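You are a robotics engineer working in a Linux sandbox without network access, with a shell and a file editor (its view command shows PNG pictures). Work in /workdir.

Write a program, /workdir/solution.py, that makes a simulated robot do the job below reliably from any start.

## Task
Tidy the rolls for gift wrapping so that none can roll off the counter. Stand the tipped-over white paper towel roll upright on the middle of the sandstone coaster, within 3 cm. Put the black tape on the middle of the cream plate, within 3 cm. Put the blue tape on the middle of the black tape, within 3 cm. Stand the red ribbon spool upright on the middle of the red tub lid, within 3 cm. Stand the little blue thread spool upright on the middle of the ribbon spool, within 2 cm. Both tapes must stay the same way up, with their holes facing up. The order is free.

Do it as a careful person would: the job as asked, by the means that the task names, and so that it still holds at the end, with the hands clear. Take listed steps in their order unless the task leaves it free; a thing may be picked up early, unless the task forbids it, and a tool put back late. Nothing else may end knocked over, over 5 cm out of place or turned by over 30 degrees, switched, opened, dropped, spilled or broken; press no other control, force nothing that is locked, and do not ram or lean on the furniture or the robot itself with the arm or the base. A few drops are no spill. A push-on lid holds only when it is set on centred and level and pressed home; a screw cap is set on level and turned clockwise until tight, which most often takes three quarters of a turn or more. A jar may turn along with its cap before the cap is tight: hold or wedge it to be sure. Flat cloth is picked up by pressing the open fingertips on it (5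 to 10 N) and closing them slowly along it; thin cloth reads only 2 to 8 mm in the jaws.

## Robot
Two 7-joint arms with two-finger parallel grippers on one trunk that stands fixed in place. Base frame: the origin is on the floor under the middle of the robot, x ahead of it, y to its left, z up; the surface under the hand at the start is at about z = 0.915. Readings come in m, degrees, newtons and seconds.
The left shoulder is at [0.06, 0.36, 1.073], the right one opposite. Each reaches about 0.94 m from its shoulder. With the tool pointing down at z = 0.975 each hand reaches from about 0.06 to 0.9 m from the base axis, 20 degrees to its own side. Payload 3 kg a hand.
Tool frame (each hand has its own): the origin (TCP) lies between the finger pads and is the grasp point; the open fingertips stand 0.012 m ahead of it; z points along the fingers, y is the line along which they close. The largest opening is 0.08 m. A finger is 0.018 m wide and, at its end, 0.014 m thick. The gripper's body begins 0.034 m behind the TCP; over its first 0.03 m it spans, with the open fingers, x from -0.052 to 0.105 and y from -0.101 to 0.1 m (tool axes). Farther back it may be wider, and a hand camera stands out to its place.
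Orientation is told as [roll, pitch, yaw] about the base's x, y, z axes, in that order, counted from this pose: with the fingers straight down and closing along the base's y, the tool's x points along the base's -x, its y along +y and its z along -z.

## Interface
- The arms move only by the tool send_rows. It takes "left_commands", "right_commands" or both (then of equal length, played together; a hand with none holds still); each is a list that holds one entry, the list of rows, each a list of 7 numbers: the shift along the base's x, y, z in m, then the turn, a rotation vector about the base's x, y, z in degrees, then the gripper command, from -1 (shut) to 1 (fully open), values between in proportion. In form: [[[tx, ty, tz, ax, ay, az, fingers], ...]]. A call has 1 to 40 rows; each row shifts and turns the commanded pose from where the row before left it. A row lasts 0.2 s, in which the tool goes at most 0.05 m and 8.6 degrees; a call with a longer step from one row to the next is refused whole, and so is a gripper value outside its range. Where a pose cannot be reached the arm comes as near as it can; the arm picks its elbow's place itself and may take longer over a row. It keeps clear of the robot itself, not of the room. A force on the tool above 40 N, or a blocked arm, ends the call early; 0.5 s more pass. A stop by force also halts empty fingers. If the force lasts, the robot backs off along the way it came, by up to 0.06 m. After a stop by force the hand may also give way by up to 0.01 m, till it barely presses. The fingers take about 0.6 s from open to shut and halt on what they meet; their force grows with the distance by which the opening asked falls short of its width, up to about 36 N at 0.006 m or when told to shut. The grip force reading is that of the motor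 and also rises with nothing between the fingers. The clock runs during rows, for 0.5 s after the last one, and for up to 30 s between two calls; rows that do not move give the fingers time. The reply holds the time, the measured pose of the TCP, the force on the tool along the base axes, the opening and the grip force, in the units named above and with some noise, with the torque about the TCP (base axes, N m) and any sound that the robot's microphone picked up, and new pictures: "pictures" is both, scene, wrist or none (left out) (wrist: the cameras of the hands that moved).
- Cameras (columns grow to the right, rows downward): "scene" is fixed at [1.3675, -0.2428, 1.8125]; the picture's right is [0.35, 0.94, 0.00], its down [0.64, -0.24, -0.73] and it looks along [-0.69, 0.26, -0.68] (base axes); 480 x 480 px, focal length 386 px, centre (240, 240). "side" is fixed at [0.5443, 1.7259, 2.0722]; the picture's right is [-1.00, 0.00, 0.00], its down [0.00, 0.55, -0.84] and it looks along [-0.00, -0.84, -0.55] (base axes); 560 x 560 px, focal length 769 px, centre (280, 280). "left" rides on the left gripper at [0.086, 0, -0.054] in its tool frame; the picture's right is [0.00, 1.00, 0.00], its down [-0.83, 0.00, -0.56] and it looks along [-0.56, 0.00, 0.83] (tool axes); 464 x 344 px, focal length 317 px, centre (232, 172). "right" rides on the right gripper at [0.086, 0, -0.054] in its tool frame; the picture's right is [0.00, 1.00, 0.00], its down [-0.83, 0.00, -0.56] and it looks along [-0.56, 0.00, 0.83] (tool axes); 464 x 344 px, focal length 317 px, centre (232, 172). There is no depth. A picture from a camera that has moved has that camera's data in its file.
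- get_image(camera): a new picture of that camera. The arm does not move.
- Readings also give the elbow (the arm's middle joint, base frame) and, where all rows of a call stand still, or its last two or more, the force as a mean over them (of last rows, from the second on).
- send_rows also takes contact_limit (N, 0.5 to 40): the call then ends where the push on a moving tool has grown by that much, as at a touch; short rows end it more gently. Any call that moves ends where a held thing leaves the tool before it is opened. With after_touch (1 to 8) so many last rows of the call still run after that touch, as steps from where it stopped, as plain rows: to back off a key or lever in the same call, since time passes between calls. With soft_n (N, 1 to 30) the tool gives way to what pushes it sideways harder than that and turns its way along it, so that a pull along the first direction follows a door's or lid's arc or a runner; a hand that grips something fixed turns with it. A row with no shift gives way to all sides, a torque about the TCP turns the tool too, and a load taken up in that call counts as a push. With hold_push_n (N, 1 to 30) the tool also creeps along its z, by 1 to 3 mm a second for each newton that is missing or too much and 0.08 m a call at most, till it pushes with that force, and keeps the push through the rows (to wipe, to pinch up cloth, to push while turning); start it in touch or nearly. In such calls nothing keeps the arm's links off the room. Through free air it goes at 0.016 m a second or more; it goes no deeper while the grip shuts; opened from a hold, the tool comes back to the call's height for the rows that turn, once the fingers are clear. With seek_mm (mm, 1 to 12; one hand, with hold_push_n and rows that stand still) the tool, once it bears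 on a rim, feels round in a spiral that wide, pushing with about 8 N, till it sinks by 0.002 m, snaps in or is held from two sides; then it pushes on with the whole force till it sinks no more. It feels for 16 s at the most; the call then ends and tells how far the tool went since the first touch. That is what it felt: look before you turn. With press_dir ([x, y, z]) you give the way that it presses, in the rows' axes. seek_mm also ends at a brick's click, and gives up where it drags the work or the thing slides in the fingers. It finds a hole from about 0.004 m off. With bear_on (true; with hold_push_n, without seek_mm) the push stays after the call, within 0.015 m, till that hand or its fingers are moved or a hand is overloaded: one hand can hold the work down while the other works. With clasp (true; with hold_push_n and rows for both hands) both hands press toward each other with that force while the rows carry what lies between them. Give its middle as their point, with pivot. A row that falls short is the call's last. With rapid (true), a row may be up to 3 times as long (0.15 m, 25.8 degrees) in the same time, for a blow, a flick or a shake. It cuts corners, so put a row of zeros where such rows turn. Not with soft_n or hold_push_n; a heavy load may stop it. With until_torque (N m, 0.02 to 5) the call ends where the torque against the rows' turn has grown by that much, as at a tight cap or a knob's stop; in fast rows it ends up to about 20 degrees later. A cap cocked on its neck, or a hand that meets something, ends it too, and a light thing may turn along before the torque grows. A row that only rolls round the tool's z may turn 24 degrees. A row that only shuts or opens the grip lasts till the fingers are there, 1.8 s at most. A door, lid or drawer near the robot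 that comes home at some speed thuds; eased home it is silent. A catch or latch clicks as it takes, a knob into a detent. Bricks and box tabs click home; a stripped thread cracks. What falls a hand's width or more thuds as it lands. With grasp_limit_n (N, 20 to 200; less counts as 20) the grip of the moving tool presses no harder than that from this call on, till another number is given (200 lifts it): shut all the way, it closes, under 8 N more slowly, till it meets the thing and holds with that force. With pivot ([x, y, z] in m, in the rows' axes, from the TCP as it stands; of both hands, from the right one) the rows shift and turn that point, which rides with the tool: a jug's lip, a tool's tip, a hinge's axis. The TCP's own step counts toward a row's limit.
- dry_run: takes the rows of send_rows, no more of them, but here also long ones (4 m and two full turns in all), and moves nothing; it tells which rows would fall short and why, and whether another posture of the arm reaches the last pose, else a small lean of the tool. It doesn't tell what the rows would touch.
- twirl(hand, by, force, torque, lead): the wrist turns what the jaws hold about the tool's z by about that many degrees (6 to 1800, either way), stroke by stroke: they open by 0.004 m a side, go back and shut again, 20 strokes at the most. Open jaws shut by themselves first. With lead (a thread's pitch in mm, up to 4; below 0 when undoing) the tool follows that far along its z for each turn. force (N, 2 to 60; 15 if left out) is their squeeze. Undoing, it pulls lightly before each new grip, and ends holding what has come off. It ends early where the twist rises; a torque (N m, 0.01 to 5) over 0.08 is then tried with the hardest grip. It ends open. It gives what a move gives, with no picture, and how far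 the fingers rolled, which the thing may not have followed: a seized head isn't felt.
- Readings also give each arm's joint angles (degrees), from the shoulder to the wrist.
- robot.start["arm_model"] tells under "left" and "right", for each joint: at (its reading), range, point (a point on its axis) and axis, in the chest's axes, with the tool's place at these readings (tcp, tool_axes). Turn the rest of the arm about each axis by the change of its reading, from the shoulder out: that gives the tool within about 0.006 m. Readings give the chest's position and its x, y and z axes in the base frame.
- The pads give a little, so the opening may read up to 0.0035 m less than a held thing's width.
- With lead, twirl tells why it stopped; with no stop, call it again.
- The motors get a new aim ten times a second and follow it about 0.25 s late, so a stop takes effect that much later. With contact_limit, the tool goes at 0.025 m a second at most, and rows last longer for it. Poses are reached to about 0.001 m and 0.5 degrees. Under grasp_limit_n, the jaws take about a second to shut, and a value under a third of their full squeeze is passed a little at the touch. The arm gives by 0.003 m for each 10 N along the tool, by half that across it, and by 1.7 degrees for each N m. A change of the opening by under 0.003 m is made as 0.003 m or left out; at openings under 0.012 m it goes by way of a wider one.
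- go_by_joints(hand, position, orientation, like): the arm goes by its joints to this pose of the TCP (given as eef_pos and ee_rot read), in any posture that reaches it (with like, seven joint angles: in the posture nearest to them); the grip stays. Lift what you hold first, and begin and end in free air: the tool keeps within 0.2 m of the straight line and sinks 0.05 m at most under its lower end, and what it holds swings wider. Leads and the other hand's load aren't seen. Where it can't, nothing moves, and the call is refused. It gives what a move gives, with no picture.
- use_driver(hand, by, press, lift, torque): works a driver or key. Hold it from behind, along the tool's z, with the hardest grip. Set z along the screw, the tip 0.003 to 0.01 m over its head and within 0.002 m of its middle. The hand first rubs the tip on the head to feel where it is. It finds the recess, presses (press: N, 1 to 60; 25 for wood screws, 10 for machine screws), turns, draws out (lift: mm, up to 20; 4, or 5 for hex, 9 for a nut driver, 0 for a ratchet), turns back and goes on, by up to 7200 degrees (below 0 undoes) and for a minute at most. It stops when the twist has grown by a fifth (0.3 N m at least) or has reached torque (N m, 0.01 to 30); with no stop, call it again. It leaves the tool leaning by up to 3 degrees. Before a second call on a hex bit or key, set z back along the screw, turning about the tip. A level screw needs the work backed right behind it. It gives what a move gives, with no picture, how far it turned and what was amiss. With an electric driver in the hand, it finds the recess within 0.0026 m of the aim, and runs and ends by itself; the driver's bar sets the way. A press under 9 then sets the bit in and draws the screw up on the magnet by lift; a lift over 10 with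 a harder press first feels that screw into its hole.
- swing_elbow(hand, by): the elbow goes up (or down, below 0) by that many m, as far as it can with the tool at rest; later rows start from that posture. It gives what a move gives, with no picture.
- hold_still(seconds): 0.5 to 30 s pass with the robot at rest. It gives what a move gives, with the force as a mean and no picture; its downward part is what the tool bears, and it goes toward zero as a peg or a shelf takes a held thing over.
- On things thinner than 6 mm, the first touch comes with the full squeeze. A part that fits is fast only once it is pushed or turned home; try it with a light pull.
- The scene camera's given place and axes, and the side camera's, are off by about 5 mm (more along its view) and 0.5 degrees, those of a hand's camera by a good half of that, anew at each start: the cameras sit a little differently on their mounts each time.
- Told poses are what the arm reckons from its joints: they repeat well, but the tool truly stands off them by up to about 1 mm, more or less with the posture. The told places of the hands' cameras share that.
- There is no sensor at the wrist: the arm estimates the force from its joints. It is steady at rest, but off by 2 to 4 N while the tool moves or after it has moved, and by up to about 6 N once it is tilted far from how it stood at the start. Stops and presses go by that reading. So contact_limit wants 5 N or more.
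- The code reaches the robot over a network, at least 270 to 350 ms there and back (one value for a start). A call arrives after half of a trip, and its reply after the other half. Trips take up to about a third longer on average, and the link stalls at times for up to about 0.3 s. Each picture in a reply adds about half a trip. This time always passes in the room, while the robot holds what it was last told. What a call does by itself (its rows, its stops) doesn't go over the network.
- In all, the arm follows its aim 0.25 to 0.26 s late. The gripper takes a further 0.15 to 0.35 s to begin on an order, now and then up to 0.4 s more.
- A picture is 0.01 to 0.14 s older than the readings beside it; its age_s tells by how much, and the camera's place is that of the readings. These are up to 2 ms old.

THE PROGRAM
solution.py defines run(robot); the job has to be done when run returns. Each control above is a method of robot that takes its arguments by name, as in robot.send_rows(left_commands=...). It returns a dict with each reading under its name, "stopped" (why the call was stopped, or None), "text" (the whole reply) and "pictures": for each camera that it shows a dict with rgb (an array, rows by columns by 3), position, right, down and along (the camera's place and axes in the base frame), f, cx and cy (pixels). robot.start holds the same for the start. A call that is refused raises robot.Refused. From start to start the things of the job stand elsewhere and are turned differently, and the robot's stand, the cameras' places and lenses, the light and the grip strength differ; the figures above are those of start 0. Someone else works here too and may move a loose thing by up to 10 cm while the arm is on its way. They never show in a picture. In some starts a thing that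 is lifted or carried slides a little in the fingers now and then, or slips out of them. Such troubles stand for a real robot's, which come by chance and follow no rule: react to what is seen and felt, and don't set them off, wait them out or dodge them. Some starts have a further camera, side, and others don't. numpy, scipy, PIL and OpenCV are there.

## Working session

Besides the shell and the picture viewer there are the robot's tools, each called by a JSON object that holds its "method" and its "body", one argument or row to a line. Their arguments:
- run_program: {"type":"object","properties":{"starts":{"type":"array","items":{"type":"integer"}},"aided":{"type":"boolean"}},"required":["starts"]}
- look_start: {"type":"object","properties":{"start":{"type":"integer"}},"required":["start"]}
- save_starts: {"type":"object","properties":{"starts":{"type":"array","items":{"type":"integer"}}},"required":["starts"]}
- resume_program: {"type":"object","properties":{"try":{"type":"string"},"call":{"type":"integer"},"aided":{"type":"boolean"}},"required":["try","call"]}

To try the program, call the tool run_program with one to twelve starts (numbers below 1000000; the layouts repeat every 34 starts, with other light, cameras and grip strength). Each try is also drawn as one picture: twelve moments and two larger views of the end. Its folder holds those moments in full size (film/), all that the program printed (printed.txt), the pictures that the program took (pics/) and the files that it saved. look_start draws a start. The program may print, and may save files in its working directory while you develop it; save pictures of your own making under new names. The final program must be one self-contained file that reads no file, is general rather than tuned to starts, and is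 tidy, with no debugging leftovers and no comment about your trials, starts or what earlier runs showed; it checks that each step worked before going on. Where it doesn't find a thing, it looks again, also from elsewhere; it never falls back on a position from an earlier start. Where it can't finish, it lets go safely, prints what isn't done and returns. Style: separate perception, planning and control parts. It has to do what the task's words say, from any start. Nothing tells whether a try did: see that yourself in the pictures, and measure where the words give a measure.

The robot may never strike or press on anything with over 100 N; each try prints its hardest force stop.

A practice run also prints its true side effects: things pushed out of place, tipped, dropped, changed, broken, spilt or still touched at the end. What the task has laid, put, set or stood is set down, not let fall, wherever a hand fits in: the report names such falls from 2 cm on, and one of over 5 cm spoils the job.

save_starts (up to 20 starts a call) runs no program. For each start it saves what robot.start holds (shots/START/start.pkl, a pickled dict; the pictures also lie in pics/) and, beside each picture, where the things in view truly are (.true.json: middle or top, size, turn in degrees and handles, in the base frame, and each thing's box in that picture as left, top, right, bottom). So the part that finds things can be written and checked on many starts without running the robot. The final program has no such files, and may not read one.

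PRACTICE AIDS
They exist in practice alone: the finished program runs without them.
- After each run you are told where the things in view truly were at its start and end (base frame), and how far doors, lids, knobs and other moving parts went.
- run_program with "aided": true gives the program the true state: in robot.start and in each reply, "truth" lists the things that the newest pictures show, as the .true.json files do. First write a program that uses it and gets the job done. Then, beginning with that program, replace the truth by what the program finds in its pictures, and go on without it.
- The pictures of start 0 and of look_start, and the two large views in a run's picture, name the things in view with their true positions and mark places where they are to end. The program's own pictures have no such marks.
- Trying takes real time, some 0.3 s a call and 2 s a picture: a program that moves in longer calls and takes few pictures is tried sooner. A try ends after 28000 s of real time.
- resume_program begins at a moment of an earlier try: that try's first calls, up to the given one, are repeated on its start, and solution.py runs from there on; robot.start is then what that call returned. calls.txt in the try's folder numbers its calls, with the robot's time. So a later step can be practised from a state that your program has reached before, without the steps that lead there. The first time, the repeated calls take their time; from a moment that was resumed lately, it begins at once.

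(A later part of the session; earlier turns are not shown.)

```bash
cd /workdir && wc src/*.py && cat src/a_common.py src/b_camera.py src/c_things.py
```

```text
   86   310  2532 src/a_common.py
  151   840  7212 src/b_camera.py
  325  2026 15922 src/c_things.py
   78   447  4020 src/d_relief.py
  186  1084  9473 src/d_sight.py
  130   868  6864 src/e_arm.py
  413  2870 22395 src/f_plan.py
  106   504  4814 src/g_rig.py
  374  1721 17225 src/h_job.py
 1849 10670 90457 total
"""Tidy the gift-wrapping rolls: stand the paper towel roll on its coaster, stack the two tapes
on the plate and the two spools on the tub's lid.

The file has four parts: perception (what is where), planning (how to move), control (moving
the arms and feeling what happens) and the job, which ties them together and checks each step.
Lengths are in metres and places in the robot's base frame.
"""
import collections
import copy
import functools
import itertools
from dataclasses import dataclass, field, replace

import cv2
import numpy as np
from scipy import ndimage, optimize
from scipy.spatial.transform import Rotation

cv2.setNumThreads(1)

HANDS = ('left', 'right')
SIDE = {'left': 1, 'right': -1}
UP = np.array([0., 0., 1.])
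TOOL_DOWN = np.diag([-1., 1., -1.])
COUNTER_Z = 0.915
BARRED = 1000.


def other(hand):
    return HANDS[1 - HANDS.index(hand)]


def unit(v):
    return v / (np.linalg.norm(v, axis=-1, keepdims=True) + 1e-12)


def heading(degrees):
    """The level direction at this angle from the base's x."""
    return np.array([np.cos(np.radians(degrees)), np.sin(np.radians(degrees)), 0.])


def bearing(v):
    return float(np.degrees(np.arctan2(v[1], v[0])))


def turn(axis, degrees):
    return Rotation.from_rotvec(np.radians(degrees) * np.asarray(axis, float)).as_matrix()


def across(axis):
    """Two directions at right angles to the axis and to each other."""
    first = unit(np.cross(axis, UP if abs(axis[2]) < 0.9 else [0., 1., 0.]))
    return first, np.cross(axis, first)


def gap(a, b):
    """The level distance between two points."""
    return float(np.hypot(a[0] - b[0], a[1] - b[1]))


@dataclass(frozen=True, eq=False)
class Pose:
    """The TCP's place and the tool's axes (as columns)."""
    p: np.ndarray
    R: np.ndarray

    @staticmethod
    def from_reading(position, angles):
        R = Rotation.from_euler('xyz', angles, degrees=True).as_matrix() @ TOOL_DOWN
        return Pose(np.array(position, float), R)

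    def shifted(self, by):
        return Pose(self.p + by, self.R)

    def at_height(self, z):
        return Pose(np.array([self.p[0], self.p[1], z]), self.R)

    def to_base(self, points):
        return self.p + np.asarray(points) @ self.R.T

    def to_tool(self, points):
        return (np.asarray(points) - self.p) @ self.R

    def step_to(self, other):
        """The shift and the turn (a rotation vector in degrees) that lead to the other pose."""
        return other.p - self.p, Rotation.from_matrix(other.R @ self.R.T).as_rotvec(degrees=True)


# ======================================================================================
# Perception: cameras
# ======================================================================================

class Grid:
    """Square cells over the part of the room in which the job is done."""
    LOW, HIGH = np.array([0.14, -0.90]), np.array([1.18, 0.86])

    def __init__(self, cell):
        self.cell = cell
        self.shape = tuple(np.round((self.HIGH - self.LOW) / cell).astype(int))

    def place(self, index):
        return self.LOW + np.asarray(index) * self.cell

    def index(self, points):
        return (np.asarray(points)[..., :2] - self.LOW) / self.cell


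class Shot:
    """One picture with its camera. `usable` is False where the hand or its load is in the way."""

    def __init__(self, camera, picture):
        self.camera, self.rgb = camera, picture['rgb']
        self.origin = np.array(picture['position'], float)
        self.axes = unit(np.array([picture['right'], picture['down'], picture['along']], float))
        self.f = picture['f']
        self.centre = np.array([picture['cx'], picture['cy']]) - 0.5
        self.usable = np.ones(self.rgb.shape[:2], np.uint8)
        self.colours, self.maps = None, {}

    def remounted(self, error):
        """This shot with the camera shifted (error[:3]) and turned (error[3:]) in its own axes."""
        shot = copy.copy(self)
        shot.origin = self.origin + error[:3] @ self.axes
        shot.axes = Rotation.from_rotvec(error[3:]).as_matrix().T @ self.axes
        return shot

    def project(self, points):
        local = (points - self.origin) @ self.axes.T
        return self.centre + self.f * local[..., :2] / np.maximum(local[..., 2:], 1e-3)

    def on_level(self, pixels, z):
        """Where the rays through these pixels meet the level z."""
        flat = (pixels - self.centre) / self.f
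        rays = flat @ self.axes[:2] + self.axes[2]
        return self.origin + rays * (z - self.origin[2]) / np.minimum(rays[..., 2:], -1e-3)

    def hide(self, corners):
        """Mark the convex body with these corners as being in the way."""
        pixels = np.clip(self.project(corners), -4000, 4000).astype(np.int32)
        cv2.fillConvexPoly(self.usable, cv2.convexHull(pixels), 0)

    def hide_balls(self, centres, radii):
        depths = (centres - self.origin) @ self.axes[2]
        for centre, radius, depth in zip(centres, radii, depths):
            if depth > 2 * radius:
                pixel = self.project(centre).astype(int).tolist()
                cv2.circle(self.usable, pixel, int(self.f * radius / depth), 0, -1)

    def without(self, bodies):
        """This shot with more convex bodies in the way."""
        shot = copy.copy(self)
        shot.usable, shot.maps = self.usable.copy(), {}
        for corners in bodies:
            if np.any((corners - self.origin) @ self.axes[2] > 0.01):
                shot.hide(corners)
        return shot

    def homography(self, grid, z):
        """The map from the grid's (column, row) at the level z to pixels."""
        lens = np.array([[self.f, 0, self.centre[0]], [0, self.f, self.centre[1]], [0, 0, 1]])
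        plane = np.array([[0, grid.cell, 0], [grid.cell, 0, 0], np.r_[grid.LOW, z] - self.origin])
        return lens @ self.axes @ plane.T

    def from_above(self, image, grid, z):
        """An image of this camera as it would look from straight above if it lay at the level z."""
        H = self.homography(grid, z)
        flat = cv2.warpPerspective(image, H, grid.shape[::-1],
                                   flags=cv2.INTER_LINEAR | cv2.WARP_INVERSE_MAP)
        rows, columns = np.ogrid[:grid.shape[0], :grid.shape[1]]
        flat[H[2, 1] * rows < 0.01 - H[2, 2] - H[2, 0] * columns] = 0
        return flat

    def into_picture(self, image, grid, z):
        """The reverse of from_above."""
        return cv2.warpPerspective(image, self.homography(grid, z), self.rgb.shape[1::-1])


def speckles(shot, grid, z):
    """The counter's pattern as this shot shows it from above, and where the shot covers it."""
    grey = np.sqrt(cv2.cvtColor(shot.rgb, cv2.COLOR_RGB2GRAY).astype(np.float32))
    flat = shot.from_above(cv2.GaussianBlur(grey, (0, 0), 0.6), grid, z)
    covered = shot.from_above(shot.usable * np.uint8(255), grid, z) == 255
    weight = covered.astype(np.float32)

    def smooth(sigma):
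        return (cv2.GaussianBlur(flat * weight, (0, 0), sigma)
                / (cv2.GaussianBlur(weight, (0, 0), sigma) + 1e-6))
    return (smooth(0.7) - smooth(2.5)) * weight, covered


def match_speckles(shots, grid, half=9, reach=10):
    """Patches of the counter that two shots show: rows of (shot, place in it, shot, place)."""
    flats, covers = zip(*(speckles(shot, grid, COUNTER_Z) for shot in shots))
    square = np.ones((2 * half + 1,) * 2, np.uint8)
    covers = [cv2.erode(cover.astype(np.uint8), square) for cover in covers]
    wide, matches = half + reach, []
    for i, j in itertools.product(*(range(wide, n - wide, 2 * half) for n in grid.shape)):
        spot = np.r_[grid.place((i, j)), COUNTER_Z]
        seeing = sorted((k for k in range(len(shots)) if covers[k][i, j]),
                        key=lambda k: np.linalg.norm(shots[k].origin - spot))
        for a, b in itertools.product(seeing[:2], seeing[1:]):
            patch = flats[a][i - half:i + half + 1, j - half:j + half + 1]
            if a == b or patch.std() < 0.15:
                continue
            score = cv2.matchTemplate(flats[b][i - wide:i + wide + 1, j - wide:j + wide + 1],
                                      patch, cv2.TM_CCOEFF_NORMED)
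            _, best, _, (c, r) = cv2.minMaxLoc(score)
            if best > 0.7 and 0 < min(r, c) and max(r, c) < 2 * reach:
                peak = [n + (lo - hi) / (2 * (lo + hi - 2 * best) - 1e-9) for n, (lo, _, hi) in
                        ((r, score[r - 1:r + 2, c]), (c, score[r, c - 1:c + 2]))]
                matches.append([a, *spot[:2], b, *grid.place(np.add((i, j), peak) - reach)])
    return np.array(matches).reshape(-1, 6)


def calibrate(shots):
    """Find how each camera sits on its mount, from the counter's pattern in overlapping shots."""
    cameras = sorted({shot.camera for shot in shots})
    matches = match_speckles(shots, Grid(0.003))
    owner = matches[:, [0, 3]].astype(int)
    places = np.dstack([matches[:, [1, 4]], matches[:, [2, 5]], np.full(owner.shape, COUNTER_Z)])
    pixels = [shot.project(places[owner == k]) for k, shot in enumerate(shots)]
    spread = np.array([[0.003] * 3 + [0.005] * 3 if camera in HANDS else [0.007] * 3 + [0.009] * 3
                       for camera in cameras])

    def mounts(x):
        return dict(zip(cameras, x.reshape(-1, 6) * spread))

    def misfit(x):
        errors, hits = mounts(x), np.empty_like(places)
        for k, shot in enumerate(shots):
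            hits[owner == k] = shot.remounted(errors[shot.camera]).on_level(pixels[k], COUNTER_Z)
        return np.r_[(hits[:, 0, :2] - hits[:, 1, :2]).ravel() / 0.001, x]

    x = np.zeros(spread.size)
    for scale in (4., 1.):
        x = optimize.least_squares(misfit, x, loss='cauchy', f_scale=scale, max_nfev=15).x
    return mounts(x)


# ======================================================================================
# Perception: the things of the job
# ======================================================================================

@dataclass(frozen=True)
class Kind:
    """A round thing. A tape has a card core of radius `core`; a spool has `wound` between its ends."""
    name: str
    radius: float
    height: float
    colour: str
    core: float = 0.
    wound: str = None
    wound_radius: float = 0.
    squareness: float = 2.
    flat: bool = False

    @property
    def reach(self):
        return float(np.hypot(self.radius, self.height / 2))

    @property
    def colours(self):
        return (self.colour, self.wound) if self.wound else (self.colour,)


ROLL = Kind('paper towel roll', 0.035, 0.28, 'white')
COASTER = Kind('coaster', 0.05, 0.007, 'tan', flat=True)
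BLACK_TAPE = Kind('black tape', 0.0575, 0.048, 'black', core=0.041)
BLUE_TAPE = Kind('blue tape', 0.056, 0.025, 'blue', core=0.041)
PLATE = Kind('plate', 0.092, 0.018, 'cream', flat=True)
RIBBON = Kind('ribbon spool', 0.034, 0.04, 'white', wound='red', wound_radius=0.031)
THREAD = Kind('thread spool', 0.0145, 0.032, 'white', wound='blue', wound_radius=0.013)
LID = Kind('tub lid', 0.0795, 0.012, 'red', squareness=5.)

FLANGE = 0.003
PLATE_WELL = 0.0115
TUB_HEIGHT = 0.091


@dataclass(frozen=True, eq=False)
class Thing:
    """Where a thing is: its middle, its axis and (for the lid) its turn about that axis."""
    kind: Kind
    centre: np.ndarray
    axis: np.ndarray = field(default_factory=UP.copy)
    spin: float = 0.
    quality: float = 1.
    weight: float = 0.

    @property
    def lean(self):
        return float(np.degrees(np.arccos(min(1., abs(self.axis[2])))))

    @property
    def half_height(self):
        """How far it extends above and below its middle."""
        up = min(1., abs(self.axis[2]))
        return self.kind.height / 2 * up + self.kind.radius * np.sqrt(1 - up * up)

    @property
    def seat(self):
        """The middle of the face on which another thing can stand."""
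        return self.centre + UP * (self.half_height - (PLATE_WELL if self.kind is PLATE else 0.))

    def rims(self, margin=0., count=16):
        """Points round both of its ends."""
        angles = np.linspace(0, 2 * np.pi, count, endpoint=False)[:, None]
        a, b = across(self.axis)
        ring = (self.kind.radius + margin) * (np.cos(angles) * a + np.sin(angles) * b)
        end = self.axis * (self.kind.height / 2 + margin)
        return self.centre + np.r_[ring + end, ring - end]

    def into_tool(self, pose):
        return replace(self, centre=pose.to_tool(self.centre), axis=self.axis @ pose.R)

    def out_of_tool(self, pose):
        return replace(self, centre=pose.to_base(self.centre), axis=pose.R @ self.axis)


def ramp(x, low, high):
    return np.clip((x - low) / (high - low), 0, 1)


def counter_colour(shot):
    """The mean colour of the speckled counter in this shot; None where too little of it shows."""
    small = cv2.resize(shot.rgb, None, fx=0.5, fy=0.5, interpolation=cv2.INTER_AREA) + np.float32(1)
    mean = cv2.GaussianBlur(small, (0, 0), 5)
    grain = cv2.GaussianBlur(np.abs(small - cv2.GaussianBlur(small, (0, 0), 3))[..., 1], (0, 0), 5)
    r, g, b = np.moveaxis(mean, 2, 0)
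    speckled = ((grain > 0.09 * g) & (r > 0.98 * g) & (r < 1.3 * g) & (b > 0.68 * g) & (b < 0.9 * r)
                & (cv2.erode(shot.usable, np.ones((21, 21), np.uint8))[::2, ::2] > 0))
    return np.median(mean[speckled], axis=0) if speckled.mean() > 0.08 else None


def sort_colours(shot, counter):
    """For each colour name, how well each pixel fits it (0 to 255), relative to the counter.

    The counter may look dim from a shadow on it alone, which makes nothing else less black.
    """
    now = counter_colour(shot)
    exposure = 1. if now is None else float(now.mean() / counter.mean())
    ratio = cv2.GaussianBlur(shot.rgb, (0, 0), 0.7) / (counter * exposure).astype(np.float32)
    light = ratio.mean(axis=2)
    r, g, b = np.moveaxis(ratio / (light[..., None] + 0.03), 2, 0)
    cool = b - r
    colours = {
        'white': ramp(light, 1.0, 1.5) * ramp(cool, 0.09, 0.2) * ramp(cool, 0.7, 0.5),
        'cream': ramp(light, 0.95, 1.45) * ramp(cool, 0.02, 0.09) * ramp(cool, 0.45, 0.27),
        'tan': (ramp(cool, -0.05, -0.14) * ramp(r - g, 0.04, 0.11) * ramp(r - g, 0.38, 0.26)
                * ramp(light, 0.55, 0.8)),
        'blue': ramp(cool, 0.55, 0.95),
        'red': ramp(r - g, 0.6, 1.1),
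        'black': ramp(light * exposure ** 0.5, 0.9, 0.55) * ramp(np.abs(cool - 0.25), 0.6, 0.4)}
    return {name: (255 * fit).astype(np.uint8) for name, fit in colours.items()}


def colour_map(shot, names):
    """An image with the fit to any of the named colours in one channel and `usable` in the other."""
    if names not in shot.maps:
        fit = functools.reduce(cv2.add, (shot.colours[name] for name in names))
        shot.maps[names] = np.dstack([fit, shot.usable * np.uint8(255)])
    return shot.maps[names]


def sample(shot, names, points):
    """The fit to these colours at the points (rows by columns by 3), and which of them show."""
    pixels = np.clip(shot.project(points), -9, 9999).astype(np.float32)
    values = cv2.remap(colour_map(shot, names), pixels, None, cv2.INTER_LINEAR)
    return values[..., 0] * np.float32(1 / 255), values[..., 1] == 255


def dot(a, b):
    return np.einsum('...i,...i', a, b)


class Guesses:
    """Many guesses at the pose of a thing, to be compared with pictures all at once.

    `ground` names the colour of what it stands on: edges of that colour do not show.
    """

    def __init__(self, kind, centres, axes, spins=0., ground=None):
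        self.kind, self.centres, self.ground = kind, centres, ground
        self.axes, self.spins = np.broadcast_to(axes, centres.shape), np.broadcast_to(spins, len(centres))

    def thing(self, index):
        return Thing(self.kind, self.centres[index], self.axes[index].copy(), float(self.spins[index]))

    def edges(self, eye, count):
        """Yield (colours, points, tangents, a point on the coloured side, which points count)."""
        kind, centres, axes = self.kind, self.centres[:, None], self.axes[:, None]
        to_eye = eye - centres
        axes = axes * np.where(dot(to_eye, axes) < 0, -1, 1)[..., None]
        above = dot(to_eye, axes)
        a = unit(np.cross(np.where(np.abs(axes[..., 1:2]) < 0.9, [0., 1., 0.], [1., 0., 0.]), axes))
        angles = (np.arange(count) + 0.5)[:, None] * 2 * np.pi / count
        turned = angles - np.radians(self.spins)[:, None, None]
        out = (np.cos(angles) * a + np.sin(angles) * np.cross(axes, a)) / (
            np.abs(np.cos(turned)) ** kind.squareness
            + np.abs(np.sin(turned)) ** kind.squareness) ** (1 / kind.squareness)
        tangents = np.roll(out, 1, axis=1) - np.roll(out, -1, axis=1)
        face = centres + axes * kind.height / 2
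        face_shows = np.broadcast_to(above > kind.height / 2, out.shape[:2])
        side_shows = dot(to_eye, out) > kind.radius

        def outline(radius, height):
            yield centres + axes * height / 2 + radius * out, tangents, side_shows != face_shows
            yield centres - axes * height / 2 + radius * out, tangents, side_shows
            sideways = to_eye - axes * above[..., None]
            cosine = np.minimum(radius / (np.sqrt(dot(sideways, sideways)) + 1e-9), 1)[..., None]
            steps = int(np.ceil(count * height / (2 * np.pi * radius)))
            line = centres + ((np.arange(steps) + 0.5) / steps - 0.5)[:, None] * height * axes
            for sine in np.sqrt(1 - cosine ** 2), -np.sqrt(1 - cosine ** 2):
                flank = cosine * unit(sideways) + sine * np.cross(axes, unit(sideways))
                yield line + radius * flank, axes, np.repeat(cosine[..., 0] < 0.6, steps, axis=1)

        def behind_face(points):
            rays = points - eye
            hits = eye + rays * ((kind.height / 2 - above) / (dot(rays, axes) - 1e-9))[..., None]
            return face_shows[:, :1] & (dot(hits - face, hits - face) < (kind.radius + 0.002) ** 2)

        if not kind.flat and self.ground not in kind.colours:
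            for points, along, counted in outline(kind.radius, kind.height):
                yield kind.colours, points, along, centres, counted
        if kind.wound and self.ground != kind.wound:
            for points, along, counted in outline(kind.wound_radius, kind.height - 2 * FLANGE):
                yield (kind.wound,), points, along, centres, counted & ~behind_face(points)
        if kind.wound or kind.flat:
            counted = face_shows & (side_shows | (self.ground != kind.colour))
            yield (kind.colour,), face + kind.radius * out, tangents, face, counted
        if kind.core:
            yield (kind.colour,), face + kind.core * out, tangents, face + kind.radius * out, face_shows

    def contrast(self, shot, slack, count):
        """For each guess: the mean contrast along its edges, and the share of them that shows."""
        total = shown = wanted = 0
        for colours, points, tangents, inner, counted in self.edges(shot.origin, count):
            rays = points - shot.origin
            inward = unit(np.cross(tangents, rays))
            inward *= (np.sign(dot(inward, inner - points))
                       * np.maximum(slack, 1.2 * np.sqrt(dot(rays, rays)) / shot.f))[..., None]
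            inside, inside_shows = sample(shot, colours, points + inward)
            outside, outside_shows = sample(shot, colours, points - inward)
            shows = counted & inside_shows & outside_shows
            total = total + np.sum((inside - outside) * shows, axis=1)
            shown, wanted = shown + shows.sum(axis=1), wanted + counted.sum(axis=1)
        return total / (shown + 1e-6), shown / np.maximum(wanted, 0.75 * count)

    def evidence(self, shots, slack, count):
        """How strongly the shots speak for each guess. Some may have the thing hidden from them."""
        total = np.zeros(len(self.centres))
        for shot in shots:
            contrast, share = self.contrast(shot, slack, count)
            total += np.maximum((contrast - 0.15) * np.sqrt(share), -0.03)
        return total


def showing(shots, centre, radius):
    """The shots in which some of this ball may show."""
    def shows(shot):
        depth = (centre - shot.origin) @ shot.axes[2]
        off = np.abs(shot.project(centre) - shot.centre) - shot.centre
        return depth > -radius and (depth < radius or off.max() < 1.3 * radius * shot.f / depth)
    return [shot for shot in shots if shows(shot)]


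def judged(thing, shots, ground=None):
    """The thing with its quality (its contrast in the best shot) and the weight of all evidence."""
    guess = Guesses(thing.kind, thing.centre[None], thing.axis, thing.spin, ground)
    slack = min(0.003, thing.kind.radius / 9)
    fits = [guess.contrast(shot, slack, 48) for shot in shots]
    quality = max([float(contrast[0] * min(1, share[0] / 0.3)) for contrast, share in fits] + [0.])
    return replace(thing, quality=quality, weight=float(guess.evidence(shots, slack, 48)[0]))


def weightiest(fits):
    return max(fits, key=lambda fit: fit.weight, default=None)


def refine(thing, shots, shifts, tilts=(), spread=0.008, ground=None):
    """Improve a guess by shifts along and tilts about the given directions."""
    kind, random = thing.kind, np.random.default_rng(0)
    shots = showing(shots, thing.centre, kind.reach + spread)
    shifts, tilts = np.reshape(shifts, (-1, 3)), np.reshape(tilts, (-1, 3))
    spins = kind.squareness > 2
    count = len(shifts) + len(tilts) + spins

    def guesses(x):
        tilt = x[:, len(shifts):len(shifts) + len(tilts)] @ tilts / kind.reach
        return Guesses(kind, thing.centre + x[:, :len(shifts)] @ shifts,
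                       unit(thing.axis + np.cross(tilt, thing.axis)),
                       thing.spin + 2 * np.degrees(x[:, -1] / kind.reach) * spins, ground)

    mean, cover = np.zeros(count), np.eye(count) * spread ** 2
    for slack in np.geomspace(0.6 * spread, 0.001, 3 + count):
        x = np.r_[[mean], random.multivariate_normal(mean, cover, 25 * count)]
        best = x[np.argsort(-guesses(x).evidence(shots, slack, 32))[:3 * count]]
        mean, cover = best.mean(axis=0), 1.5 * np.cov(best.T) + np.eye(count) * (0.3 * slack) ** 2
    return judged(guesses(mean[None]).thing(0), shots, ground)


def between_ends(thing, shots):
    """A long thing fits nearly as well anywhere along its axis, so its ends are sought by themselves."""
    slides = np.linspace(-0.5, 0.5, 57)[:, None] * thing.kind.height
    guesses = Guesses(thing.kind, thing.centre + slides * thing.axis, thing.axis)
    return guesses.thing(np.argmax(guesses.evidence(shots, 0.005, 16)))


def promising(kind, axis, centres, shots, keep):
    """Those of the centres at which the shots best show the thing's colours, and others round it.

    One side of the plate may be hidden by a tape that stands on it.
    """
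    a, b = across(axis)
    ring = kind.radius * (0.5 if kind.wound else 0.85)
    if axis[2] > 0.5 and kind is not ROLL:
        inner = [ring * out + axis * kind.height / 2 for out in (a, b, -a, -b)]
        outer = [1.6 * kind.radius * out + axis * kind.height / 2 for out in (a, b, -a, -b)]
    else:
        inner = [axis * kind.height * along for along in (-0.4, -0.15, 0.15, 0.4)]
        outer = [1.6 * kind.radius * out + inner[end] for out in (a, -a) for end in (0, -1)]
    total, views = np.zeros(len(centres)), np.full(len(centres), 0.5)
    for part in np.array_split(np.arange(len(centres)), len(centres) // 10000 + 1):
        points = centres[part, None] + np.array(inner + outer)
        for shot in shots:
            fit, shows = sample(shot, kind.colours, points)
            inside = np.sort(np.where(shows, fit, 0.75)[:, :4], axis=1)[:, int(kind is PLATE):]
            total[part] += (inside.prod(axis=1) * shows[:, :4].any(axis=1)
                            * (1.05 - np.where(shows, fit, 0.3)[:, 4:].mean(axis=1)))
            views[part] += shows[:, :4].any(axis=1)
    order = np.argsort(-total / views)[:keep]
    return centres[order[total[order] > 0.002]]


def search(kind, shots, level, middle, extent, lying=False, ground=None):
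    """The best fit of a thing that stands or lies on this level near `middle`, or None."""
    step = min(0.01, kind.radius / 3.5)
    z = level + (kind.radius if lying else kind.height / 2)
    x, y = np.meshgrid(*(m + np.arange(-e, e + step / 2, step)
                         for m, e in zip(middle, np.broadcast_to(extent, 2))))
    centres = np.c_[x.ravel(), y.ravel(), np.full(x.size, z)]
    shots = showing(shots, np.r_[middle[:2], z], 1.4 * np.max(extent) + kind.reach)
    axes = [heading(a) for a in range(0, 180, 9 if kind is ROLL else 18)] if lying else [UP]
    options = []
    for axis in axes:
        kept = promising(kind, axis, centres, shots, 60 if lying else 500)
        options += [np.c_[kept, np.tile([*axis, spin], (len(kept), 1))]
                    for spin in ((0, 22, 45, 67) if kind.squareness > 2 else (0,))]
    options = np.concatenate(options)
    if not len(options):
        return None
    guesses = Guesses(kind, options[:, :3], options[:, 3:6], options[:, 6], ground)
    scores = guesses.evidence(shots, 0.7 * step, 16)
    fits, enough = [], max(0.03, 0.5 * scores.max())
    while len(fits) < 3 and scores.max() > enough:
        guess = guesses.thing(np.argmax(scores))
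        fit = refine(guess, shots, np.eye(3)[:2], [UP] * lying, 0.8 * step, ground)
        if lying and kind is ROLL:
            fit = refine(between_ends(fit, shots), shots, np.eye(3)[:2], [UP], 0.004, ground)
        fits.append(fit)
        scores[np.linalg.norm(guesses.centres - guess.centre, axis=1) < min(kind.radius, 0.03)] = -1
    return weightiest(fits)
```

```bash
cd /workdir && cat src/d_sight.py
```

```text
# ======================================================================================
# Perception: taking pictures and keeping track of the things
# ======================================================================================

GOOD_FIT = 0.45         # the quality that a thing needs to count as found
FAIR_FIT = 0.3          # and to count as still being where it was
ENOUGH_WEIGHT = 0.22    # the weight of evidence that it needs to count as found
SURE_WEIGHT = 0.35      # and to correct its place by a little
BASES = (PLATE, COASTER, LID, BLACK_TAPE, BLUE_TAPE, RIBBON)
MOVABLE = (BLACK_TAPE, BLUE_TAPE, RIBBON, THREAD, ROLL)
# A finger from the side: (outward from its pad, along the tool).
FINGER_OUTLINE = ((-0.002, 0.014), (0.017, 0.014), (-0.002, -0.008), (0.005, -0.034),
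                  (0.03, -0.034), (0.03, -0.018))


class Cameras:
    """Takes shots that are corrected for each camera's mount and colour cast."""

    def __init__(self, rig):
        self.rig = rig
        self.fixed = [name for name in rig.reading['pictures'] if name not in HANDS]
        self.names = [*HANDS, *self.fixed]
        self.mounts, self.counter = {}, {}

    def raw(self, camera):
        """A new shot in which the robot's own arms and fingers are marked as in the way."""
        shot = Shot(camera, self.rig.robot.get_image(camera=camera)['pictures'][camera])
        for hand in HANDS:
            if hand != camera:
                shot.hide_balls(*self.rig.balls(hand))
                continue
            pad = self.rig.opening(hand) / 2
            finger = np.array([[x, pad + y, z] for x in (-0.012, 0.012) for y, z in FINGER_OUTLINE])
            for side in (-1, 1):
                shot.hide(self.rig.pose(hand).to_base(finger * [1, side, 1]))
        return shot

    def corrected(self, shot):
        shot = shot.remounted(self.mounts[shot.camera])
        shot.colours = sort_colours(shot, self.counter[shot.camera])
        return shot

    def take_one(self, camera):
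        return self.corrected(self.raw(camera))

    def take(self, cameras):
        return [self.take_one(camera) for camera in cameras]

    def calibrated(self, shots):
        """Learn the mounts and colour casts from these raw shots, and return them corrected."""
        self.mounts = calibrate(shots)
        for camera in self.mounts:
            mine = [shot for shot in shots if shot.camera == camera]
            colours = [colour for colour in map(counter_colour, mine) if colour is not None]
            self.counter[camera] = np.median(colours or [mine[0].rgb.mean(axis=(0, 1))], axis=0)
        return [self.corrected(shot) for shot in shots]


def rests_on(thing, base):
    return (thing.kind in MOVABLE and thing.kind is not base.kind and thing.centre[2] > base.centre[2]
            and gap(thing.centre, base.centre) < base.kind.radius
            and abs(thing.centre[2] - thing.half_height - base.seat[2]) < 0.012)


class Scene:
    """Where the things that are not in a hand were last seen, and which of them are in doubt."""

    def __init__(self, rig):
        self.rig, self.things, self.lost = rig, {}, set()

    def pile_on(self, base):
        """The things that rest on this one, or on those."""
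        first = [thing for thing in self.things.values() if rests_on(thing, base)]
        return first + [thing for lower in first for thing in self.pile_on(lower)]

    def base_of(self, thing):
        return next((base for base in self.things.values() if rests_on(thing, base)), None)

    def note(self, thing):
        """Keep a sighting. What stood on the thing has moved with it; what was under it may have."""
        before = self.things.get(thing.kind)
        if before and gap(before.centre, thing.centre) > 0.015:
            for upper in self.pile_on(before):
                self.things[upper.kind] = replace(upper, centre=upper.centre + thing.centre - before.centre)
            if self.base_of(before):
                self.lost.add(self.base_of(before).kind)
        self.things[thing.kind] = thing
        self.lost.discard(thing.kind)
        return thing

    def clear_view(self, shots, kind):
        """The shots without what is held, and without the things that stand on this one."""
        bodies = [held.rims(0.004) for held in map(self.rig.held, HANDS) if held]
        if kind in self.things:
            bodies += [thing.rims(0.002) for thing in self.pile_on(self.things[kind])]
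        return [shot.without(bodies) for shot in shots]

    def ground(self, thing):
        base = self.base_of(thing)
        return base.kind.colour if base else None

    def candidates(self, kind, shots, middle, extent):
        """The best fit on the counter and on each thing there, both standing and lying."""
        if kind not in MOVABLE:
            return [search(kind, shots, COUNTER_Z + TUB_HEIGHT * (kind is LID), middle, extent)]
        above = [thing.kind for thing in self.pile_on(self.things[kind])] if kind in self.things else []
        bases = [base for base in self.things.values()
                 if base.kind in BASES and base.kind not in above + [kind] and base.lean < 20
                 and np.all(np.abs(base.centre - middle)[:2] < np.add(extent, base.kind.radius))]
        solid = [base for base in bases if base.kind.core < kind.radius]
        fits = []
        for lying in (False,) if kind.core else (False, True):
            fit = search(kind, shots, COUNTER_Z, middle, extent, lying)
            if fit and all(gap(fit.centre, base.centre) > base.kind.radius - 0.01 for base in solid):
                fits.append(fit)
            for base in bases:
                fit = search(kind, shots, base.seat[2], base.centre, base.kind.radius,
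                             lying, base.kind.colour)
                if fit and rests_on(fit, base):
                    fits.append(fit)
        return fits

    def find(self, kind, shots, middle, extent):
        """Search a region for a thing in any posture. Returns it, or None."""
        shots = self.clear_view(shots, kind)
        fits = [fit for fit in self.candidates(kind, shots, np.r_[middle[:2], 0], extent)
                if fit and fit.quality > GOOD_FIT and fit.weight > ENOUGH_WEIGHT]
        if not fits:
            self.lost.add(kind)
            return None
        return self.note(weightiest(fits))

    def nearby(self, known, shots):
        """The best fit close to where a thing was. Too little tells a lying roll's place along its axis."""
        ground, lying = self.ground(known), known.lean > 55
        shifts = [unit(np.cross(known.axis, UP))] if lying and known.kind is ROLL else np.eye(3)[:2]
        refined = refine(known, shots, shifts, [UP] * lying, 0.005, ground)
        return weightiest([refined, judged(known, shots, ground)])

    def confirm(self, kind, shots):
        """Check that a thing stands as it was left. It is in doubt if another fit is clearly better."""
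        shots = self.clear_view(shots, kind)
        near = self.nearby(self.things[kind], shots)
        rivals = filter(None, self.candidates(kind, shots, near.centre, 0.05))
        if near.quality > FAIR_FIT and all(rival.weight < 1.3 * near.weight + 0.05 for rival in rivals):
            self.note(near)
        else:
            self.lost.add(kind)

    def track(self, kind, shots):
        """Look for a thing where it was, or slid from there. Returns it, or None."""
        known, shots = self.things[kind], self.clear_view(shots, kind)
        near, level = self.nearby(known, shots), known.centre[2] - known.half_height
        slid = search(kind, shots, level, known.centre, 0.13, known.lean > 55, self.ground(known))
        if (slid and slid.quality > GOOD_FIT and slid.weight > 1.25 * near.weight + 0.03
                and (slid.weight > SURE_WEIGHT or gap(slid.centre, known.centre) > 0.025)):
            return self.note(slid)
        if near.quality > FAIR_FIT:
            return self.note(near if near.weight > SURE_WEIGHT else known)
        self.lost.add(kind)
        return None

    def look_closely(self, kind, shots):
        """Fit a thing's height and lean too, in case it has come to rest aslant on something."""
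        known, shots = self.things[kind], self.clear_view(shots, kind)
        ground = self.ground(known)
        known = judged(known, shots, ground)
        free = refine(known, shots, np.eye(3), across(known.axis), 0.01, ground)
        if free.weight > 1.2 * known.weight + 0.05:
            self.things[kind] = free

    def in_hand(self, hand, shots):
        """The load as it sits in the jaws now, if it has clearly slid or turned between them."""
        pose, load = self.rig.pose(hand), self.rig.loads[hand]
        deeper = np.cross(load.axis, [0, 1, 0])
        tilts, slides, depths = np.array([(0, 0, 0), *itertools.product(
            range(-60, 61, 3), np.linspace(-0.12, 0.12, 25), np.linspace(-0.02, 0.02, 5))]).T[..., None]
        turns = Rotation.from_rotvec(tilts * [0, 1, 0], degrees=True)
        centres = turns.apply(load.centre + slides * load.axis + depths * deeper)
        axes = turns.apply(load.axis)
        squeezed = replace(load.kind, radius=0.9 * load.kind.radius)
        scores = Guesses(squeezed, pose.to_base(centres), axes @ pose.R.T).evidence(shots, 0.006, 12)
        best = np.argmax(scores * np.where(tilts[:, 0], 0.85, 1))
        return Thing(load.kind, centres[best], axes[best]) if scores[best] > 1.25 * scores[0] + 0.1 else None
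```

```bash
cd /workdir && cat src/h_job.py
```

```text
# ======================================================================================
# The job
# ======================================================================================

@dataclass(frozen=True)
class Step:
    kind: Kind
    base: Kind
    tolerance: float

    def __str__(self):
        return f'the {self.kind.name} upright on the middle of the {self.base.name}'


PILES = ((Step(BLACK_TAPE, PLATE, 0.03), Step(BLUE_TAPE, BLACK_TAPE, 0.03)),
         (Step(RIBBON, LID, 0.03), Step(THREAD, RIBBON, 0.02)),
         (Step(ROLL, COASTER, 0.03),))
STEPS = sum(PILES, ())
ATTEMPTS = 8

# Poses (x, y, z, pitch, yaw) of the left hand; the right hand takes their mirror images.
SURVEY = ((0.44, 0.21, 1.40, 20, -10), (0.43, 0.58, 1.40, 20, 0), (0.58, 0.64, 1.36, 15, -65),
          (0.77, 0.58, 1.34, 38, -145), (0.79, 0.28, 1.35, 38, -172), (0.60, 0.42, 1.36, 10, -110),
          (0.56, 0.22, 1.36, 5, -30))
REST = (0.40, 0.52, 1.36, 10, 0)
COUNTER_MIDDLE, COUNTER_EXTENT = np.array([0.62, 0., COUNTER_Z]), (0.42, 0.8)


def mirrored(hand, x, y, z, pitch, yaw):
    return Pose.from_reading([x, SIDE[hand] * y, z], [0, pitch, SIDE[hand] * yaw])


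class Job:
    """Ties perception, planning and control together."""

    def __init__(self, robot):
        self.rig = Rig(robot)
        self.cameras, self.scene = Cameras(self.rig), Scene(self.rig)
        self.things, self.lost = self.scene.things, self.scene.lost
        self.planner, self.dropped = None, set()

    # ---- Looking -----------------------------------------------------------------------

    def sweep(self, take):
        """Shots of the whole counter, taken with both hands well above everything on it."""
        self.rig.move_both({hand: self.rig.pose(hand).at_height(1.35) for hand in HANDS})
        shots = []
        for pose in SURVEY:
            self.rig.move_both({hand: mirrored(hand, *pose) for hand in HANDS})
            shots += [take(hand) for hand in HANDS]
        self.rig.move_both({hand: mirrored(hand, *REST) for hand in HANDS})
        for hand in HANDS:
            self.rig.raise_elbow(hand)
        return shots + [take(camera) for camera in self.cameras.fixed]

    def survey(self):
        shots = self.cameras.calibrated(self.sweep(self.cameras.raw))
        from_hands = [shot for shot in shots if shot.camera in HANDS]
        for kind in (PLATE, COASTER, LID) + MOVABLE:
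            self.scene.find(kind, from_hands, COUNTER_MIDDLE, COUNTER_EXTENT)
        self.planner = Planner(self.rig, Clutter(Relief(shots, self.things.values())), self.things)

    def turn_to(self, target, hands=HANDS, seen_from=()):
        """Point the camera of the nearer of these hands at the target. Returns that hand, in a list."""
        for hand in sorted(hands, key=lambda hand: -SIDE[hand] * target.centre[1]):
            pose = self.planner.viewpoint(hand, target, seen_from)
            if pose:
                self.go(hand, pose)
                return [hand]
        return []

    def find_again(self, kind):
        """Look for a thing from several sides of where it should be, and then everywhere."""
        shots, found = [], None
        if kind in self.things:
            spot = self.things[kind]
            for extent in (None, 0.16, 0.32):
                shots += self.cameras.take(self.turn_to(spot, seen_from=[shot.origin for shot in shots]))
                if extent and (found := self.scene.find(kind, shots, spot.centre, extent)):
                    break
        if not found:
            self.rest()
            shots += self.sweep(self.cameras.take_one)
            if not self.scene.find(kind, shots, COUNTER_MIDDLE, COUNTER_EXTENT):
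                raise Setback(f'the {kind.name} is nowhere to be seen')
        self.scene.look_closely(kind, shots)

    def sight(self, kind, cameras):
        """Where a thing is now, or None. If it has moved, it is followed for as long as it still does."""
        misses = 0
        for _ in range(8):
            before = self.things[kind]
            seen = self.scene.track(kind, self.cameras.take(cameras))
            misses += not seen
            if misses > 1 or seen and gap(seen.centre, before.centre) < 0.006:
                break
        return seen

    def still_at(self, base, seat, tolerance, watcher):
        """Whether the base under a load is where it was. If it is hidden, the free hand looks again."""
        seen = self.sight(base, self.cameras.names)
        if not seen:
            self.turn_to(self.things[base], [watcher], [self.rig.pose(watcher).to_base(CAMERA_PLACE)])
            seen = self.sight(base, self.cameras.names)
        if not seen:
            raise Setback(f'the {base.name} is not where it was')
        return gap(seen.seat, seat) < tolerance

    # ---- Moving ------------------------------------------------------------------------

    def go(self, hand, pose):
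        cost, waypoints, _ = self.planner.route(hand, pose, FULL_OPENING)
        if cost > BARRED:
            raise Setback(f'the {hand} hand has no clear way')
        self.rig.move(hand, waypoints)

    def rest(self, hands=HANDS):
        for hand in sorted(hands, key=lambda hand: -self.rig.pose(hand).p[2]):
            pose = mirrored(hand, *REST)
            if np.linalg.norm(self.rig.pose(hand).p - pose.p) > 0.02:
                self.rig.move(hand, self.planner.route(hand, pose, FULL_OPENING)[1])
                self.rig.raise_elbow(hand)

    def approach(self, hand, kind, grasp):
        """Come up to a thing while watching it. Returns the grasp as last aimed; None if it has moved."""
        planned = self.things[kind]
        self.rig.jaws[hand] = clear_opening(kind)
        self.go(hand, grasp.back(grasp.look_from))
        for distance in (grasp.pause_at, grasp.pause_at - 0.008):
            seen = self.sight(kind, [hand] + self.cameras.fixed * (kind is ROLL))
            aimed = grasp.following(planned, seen or planned)
            shift, swing = grasp.pose.step_to(aimed.pose)
            if not seen or np.linalg.norm(shift) > 0.015 or np.linalg.norm(swing) > 8:
                return None
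            self.rig.move(hand, [aimed.back(distance)], self.rig.CAREFUL)
        return aimed

    def grip(self, hand, kind, pose):
        """Go in and shut the jaws. Returns whether they hold the thing."""
        rig = self.rig
        if not rig.ease_in(hand, pose):
            return False
        rig.set_jaws(hand, 0.)
        if rig.fits(hand, self.things[kind].into_tool(rig.pose(hand))):
            return True
        rig.set_jaws(hand, clear_opening(kind))
        return False

    def pick(self, hand, kind, grasp):
        """Take a thing and lift it. After a miss it is looked for again, and taken in another way."""
        rig, place = self.rig, self.things[kind].centre
        aimed = self.approach(hand, kind, grasp)
        if not (aimed and self.grip(hand, kind, aimed.pose)):
            self.lost.add(kind)
            self.planner.failed_grasps.append((place, grasp.pose))
            rig.move(hand, [(aimed or grasp).back(grasp.look_from)], rig.CAREFUL)
            raise Setback(f'the {kind.name} is not {"between the jaws" if aimed else "where it was"}')
        rig.loads[hand] = self.things.pop(kind).into_tool(rig.pose(hand))
        rig.move(hand, [aimed.lifted()], rig.CAREFUL)

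    def draw_out(self, thing):
        """Hook a tape by its hole and draw it into the open. Returns False if there is no way."""
        way = self.planner.way_out(thing)
        if not way:
            return False
        rig, (hand, (above, inside, out, _)) = self.rig, way
        rig.jaws[hand] = 0.
        self.go(hand, above)
        self.lost.add(thing.kind)
        for _ in range(3 if rig.ease_in(hand, inside) else 0):
            if rig.ease_in(hand, out):
                break
        rig.move(hand, [backed(rig.pose(hand), 0.06)], rig.CAREFUL)
        rig.set_jaws(hand, FULL_OPENING)
        return True

    def carry(self, hand, seat, as_it_is=False):
        """Bring the load to a little above the seat. Returns False if there is no way."""
        self.rest([other(hand)])
        cost, _, waypoints = self.planner.best_release(hand, seat, as_it_is)
        if cost > BARRED:
            return False
        self.rig.move(hand, waypoints)
        return True

    def over(self, hand, seat, height):
        """The hand's pose with the load at this height over the seat."""
        return rested_on(self.rig.pose(hand), self.rig.loads[hand], seat).shifted(UP * height)

    def straighten(self, hand, seat):
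        """The roll falls over if it is let go aslant, so its lean in the jaws is measured."""
        held = self.rig.held(hand)
        for _ in range(3 if held.kind is ROLL and held.lean < 55 else 0):
            load = self.scene.in_hand(hand, self.cameras.take(self.cameras.names))
            if not load:
                return
            self.rig.loads[hand] = load
            self.rig.move(hand, [self.over(hand, seat, LIFT)], self.rig.CAREFUL)

    def line_up(self, hand, base):
        """Bring the load close over the middle of the base, wherever that is by then."""
        for tolerance in (0.01, 0.013, 0.016, 0.019):
            seat = self.things[base].seat
            if not self.carry(hand, seat):
                raise Setback(f'the {base.name} cannot be reached with this grasp')
            self.turn_to(self.things[base], [other(hand)])
            self.straighten(hand, seat)
            if self.still_at(base, seat, tolerance, other(hand)):
                self.rig.feel(hand, self.over(hand, seat, 0.018), 6)
                if self.still_at(base, seat, tolerance, other(hand)):
                    return seat
                self.rig.move(hand, [self.over(hand, seat, LIFT)], self.rig.CAREFUL)
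        raise Setback(f'the {base.name} keeps moving')

    def set_down(self, hand, seat):
        """Lower the load until it is felt to stand, let go and draw back."""
        rig, load, down = self.rig, self.rig.loads[hand], self.over(hand, seat, 0)
        for _ in range(3):
            before = rig.pose(hand).p[2]
            if not rig.feel(hand, down.shifted(-UP * 0.016), 6):
                rig.move(hand, [down.shifted(UP * LIFT)], rig.CAREFUL)
                raise Setback(f'nothing was felt under the {load.kind.name}')
            height = rig.pose(hand).p[2]
            if height < down.p[2] + 0.003 or before - height < 0.003:
                break
        self.dropped.discard(load.kind)
        self.let_go(hand, load.out_of_tool(down))

    def let_go(self, hand, thing):
        """Open the jaws on the thing, which is then in doubt until it is seen, and draw back."""
        rig, kind = self.rig, thing.kind
        rig.loads[hand], self.things[kind] = None, thing
        self.lost.add(kind)
        rig.set_jaws(hand, clear_opening(kind))
        for by in (0.014, 0.046):
            rig.move(hand, [backed(rig.pose(hand), by)], rig.CAREFUL)
        if farther := self.planner.retreat(hand, 0.06):
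            rig.move(hand, [farther], rig.LADEN)

    def spare_places(self, thing, near):
        """Pairs of a spot on the open counter and whether a lying thing is to stay lying there."""
        spots = self.planner.free_spots(thing.kind, near)
        return [(spot, as_it_is) for as_it_is in (False, True)[:1 + (thing.lean > 55)] for spot in spots]

    def put_aside(self, hand, places=None):
        held = self.rig.held(hand)
        for spot, as_it_is in places or self.spare_places(held, held.centre):
            if self.carry(hand, spot, as_it_is):
                self.straighten(hand, spot)
                return self.set_down(hand, spot)
        raise Setback(f'there is no room for the {held.kind.name}')

    def lower_anywhere(self, hand):
        """Lower the load where it is until it is felt to rest on something."""
        held = self.rig.held(hand)
        self.rig.feel(hand, self.over(hand, np.r_[held.centre[:2], COUNTER_Z], -0.02), 6)
        self.dropped.add(held.kind)
        self.let_go(hand, self.rig.held(hand))

    def give_up_load(self, hand):
        """Open a hand whose load is gone. What fell has to be set down properly, wherever it landed."""
        held = self.rig.held(hand)
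        self.dropped.add(held.kind)
        height = self.planner.floor_under(held) + held.half_height
        self.let_go(hand, replace(held, centre=np.r_[held.centre[:2], height]))

    def free_hands(self):
        """Leave no hand holding anything, nor shut after its load has slipped out."""
        for hand, way in itertools.product(HANDS, (self.put_aside, self.lower_anywhere, self.give_up_load)):
            if self.rig.loads[hand]:
                self.rig.set_jaws(hand, 0.)
                self.guarded(self.give_up_load if self.rig.is_empty(hand) else way, hand)

    # ---- Deciding ----------------------------------------------------------------------

    def guarded(self, action, *arguments):
        """Run an action. Whatever goes wrong in it is told, and the job goes on from there."""
        try:
            action(*arguments)
        except Exception as trouble:
            print(f'{self.rig.reading["time_s"]:.0f} s: {trouble}')

    def done(self, step):
        thing, base = self.things.get(step.kind), self.things.get(step.base)
        return bool(thing and base and not self.lost & {step.kind, step.base} and thing.lean < 10
                    and rests_on(thing, base) and gap(thing.centre, base.centre) < 0.7 * step.tolerance)

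    def in_the_way(self, step):
        """A thing that has to go first, because it lies on the one to be moved or on its place."""
        seat = self.things[step.base].seat
        goal = Thing(step.kind, seat + UP * step.kind.height / 2)
        others = [thing for kind, thing in self.things.items()
                  if kind in MOVABLE and kind not in (step.kind, step.base)]
        blocking = self.scene.pile_on(self.things[step.kind]) + [
            thing for thing in others if thing.centre[2] > seat[2]
            and distance_from(goal, np.r_[thing.rims(), [thing.centre]]).min() < 0]
        return max(blocking, key=lambda thing: thing.centre[2], default=None)

    def move_aside(self, thing, toward):
        for place in self.spare_places(thing, toward):
            plan = self.planner.transfer(thing, *place)
            if plan:
                self.pick(plan.hand, thing.kind, plan.grasp)
                return self.put_aside(plan.hand, [place])
        self.lost.add(thing.kind)
        if not self.draw_out(thing):
            raise Setback(f'there is no way to move the {thing.kind.name}')

    def attempt(self, step):
        """Carry out a step, or else move the thing that hinders it."""
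        for kind in (step.base, step.kind):
            if kind in self.lost:
                self.find_again(kind)
        if self.done(step) and step.kind not in self.dropped:
            return
        thing, base = self.things[step.kind], self.things[step.base]
        self.rest()
        blocker = self.in_the_way(step)
        if blocker:
            return self.move_aside(blocker, blocker.centre)
        plan = self.planner.transfer(thing, base.seat)
        if not plan:
            return self.move_aside(thing, (thing.centre + base.centre) / 2)
        if plan.grasp.cost > TIGHT and self.draw_out(thing):
            return
        self.pick(plan.hand, step.kind, plan.grasp)
        self.set_down(plan.hand, self.line_up(plan.hand, step.base))
        self.scene.confirm(step.kind, self.cameras.take(HANDS))

    def inspect(self):
        """Look at each finished pile once more, from the top down."""
        self.rest()
        for pile in PILES:
            steps = [step for step in pile if self.done(step)]
            if not steps:
                continue
            shots = self.cameras.take(self.turn_to(self.things[steps[-1].kind]) + self.cameras.fixed)
            for step in steps:
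                if step.kind.radius < 0.9 * step.base.radius:
                    self.scene.track(step.base, shots)
            self.scene.confirm(steps[-1].kind, shots)
        self.rest()

    def next_step(self, tries):
        """The first step that is not done, unless it or the one that it builds on was given up."""
        for pile in PILES:
            step = next((step for step in pile if not self.done(step)
                         or step.kind in self.dropped and tries[step] < ATTEMPTS / 2), None)
            if step and tries[step] < ATTEMPTS:
                return step
        return None

    def work(self):
        """Go on until a last look at the piles leaves nothing that can still be done."""
        self.survey()
        tries, inspected = dict.fromkeys(STEPS, 0), False
        while (step := self.next_step(tries)) or not inspected:
            inspected = step is None
            if step:
                tries[step] += 1
                self.guarded(self.attempt, step)
            else:
                self.guarded(self.inspect)
            self.free_hands()
        self.guarded(self.rest)


def run(robot):
    job = Job(robot)
    job.guarded(job.work)
    for step in STEPS:
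        print(f'{"Done" if job.done(step) else "NOT done"}: {step}')
```

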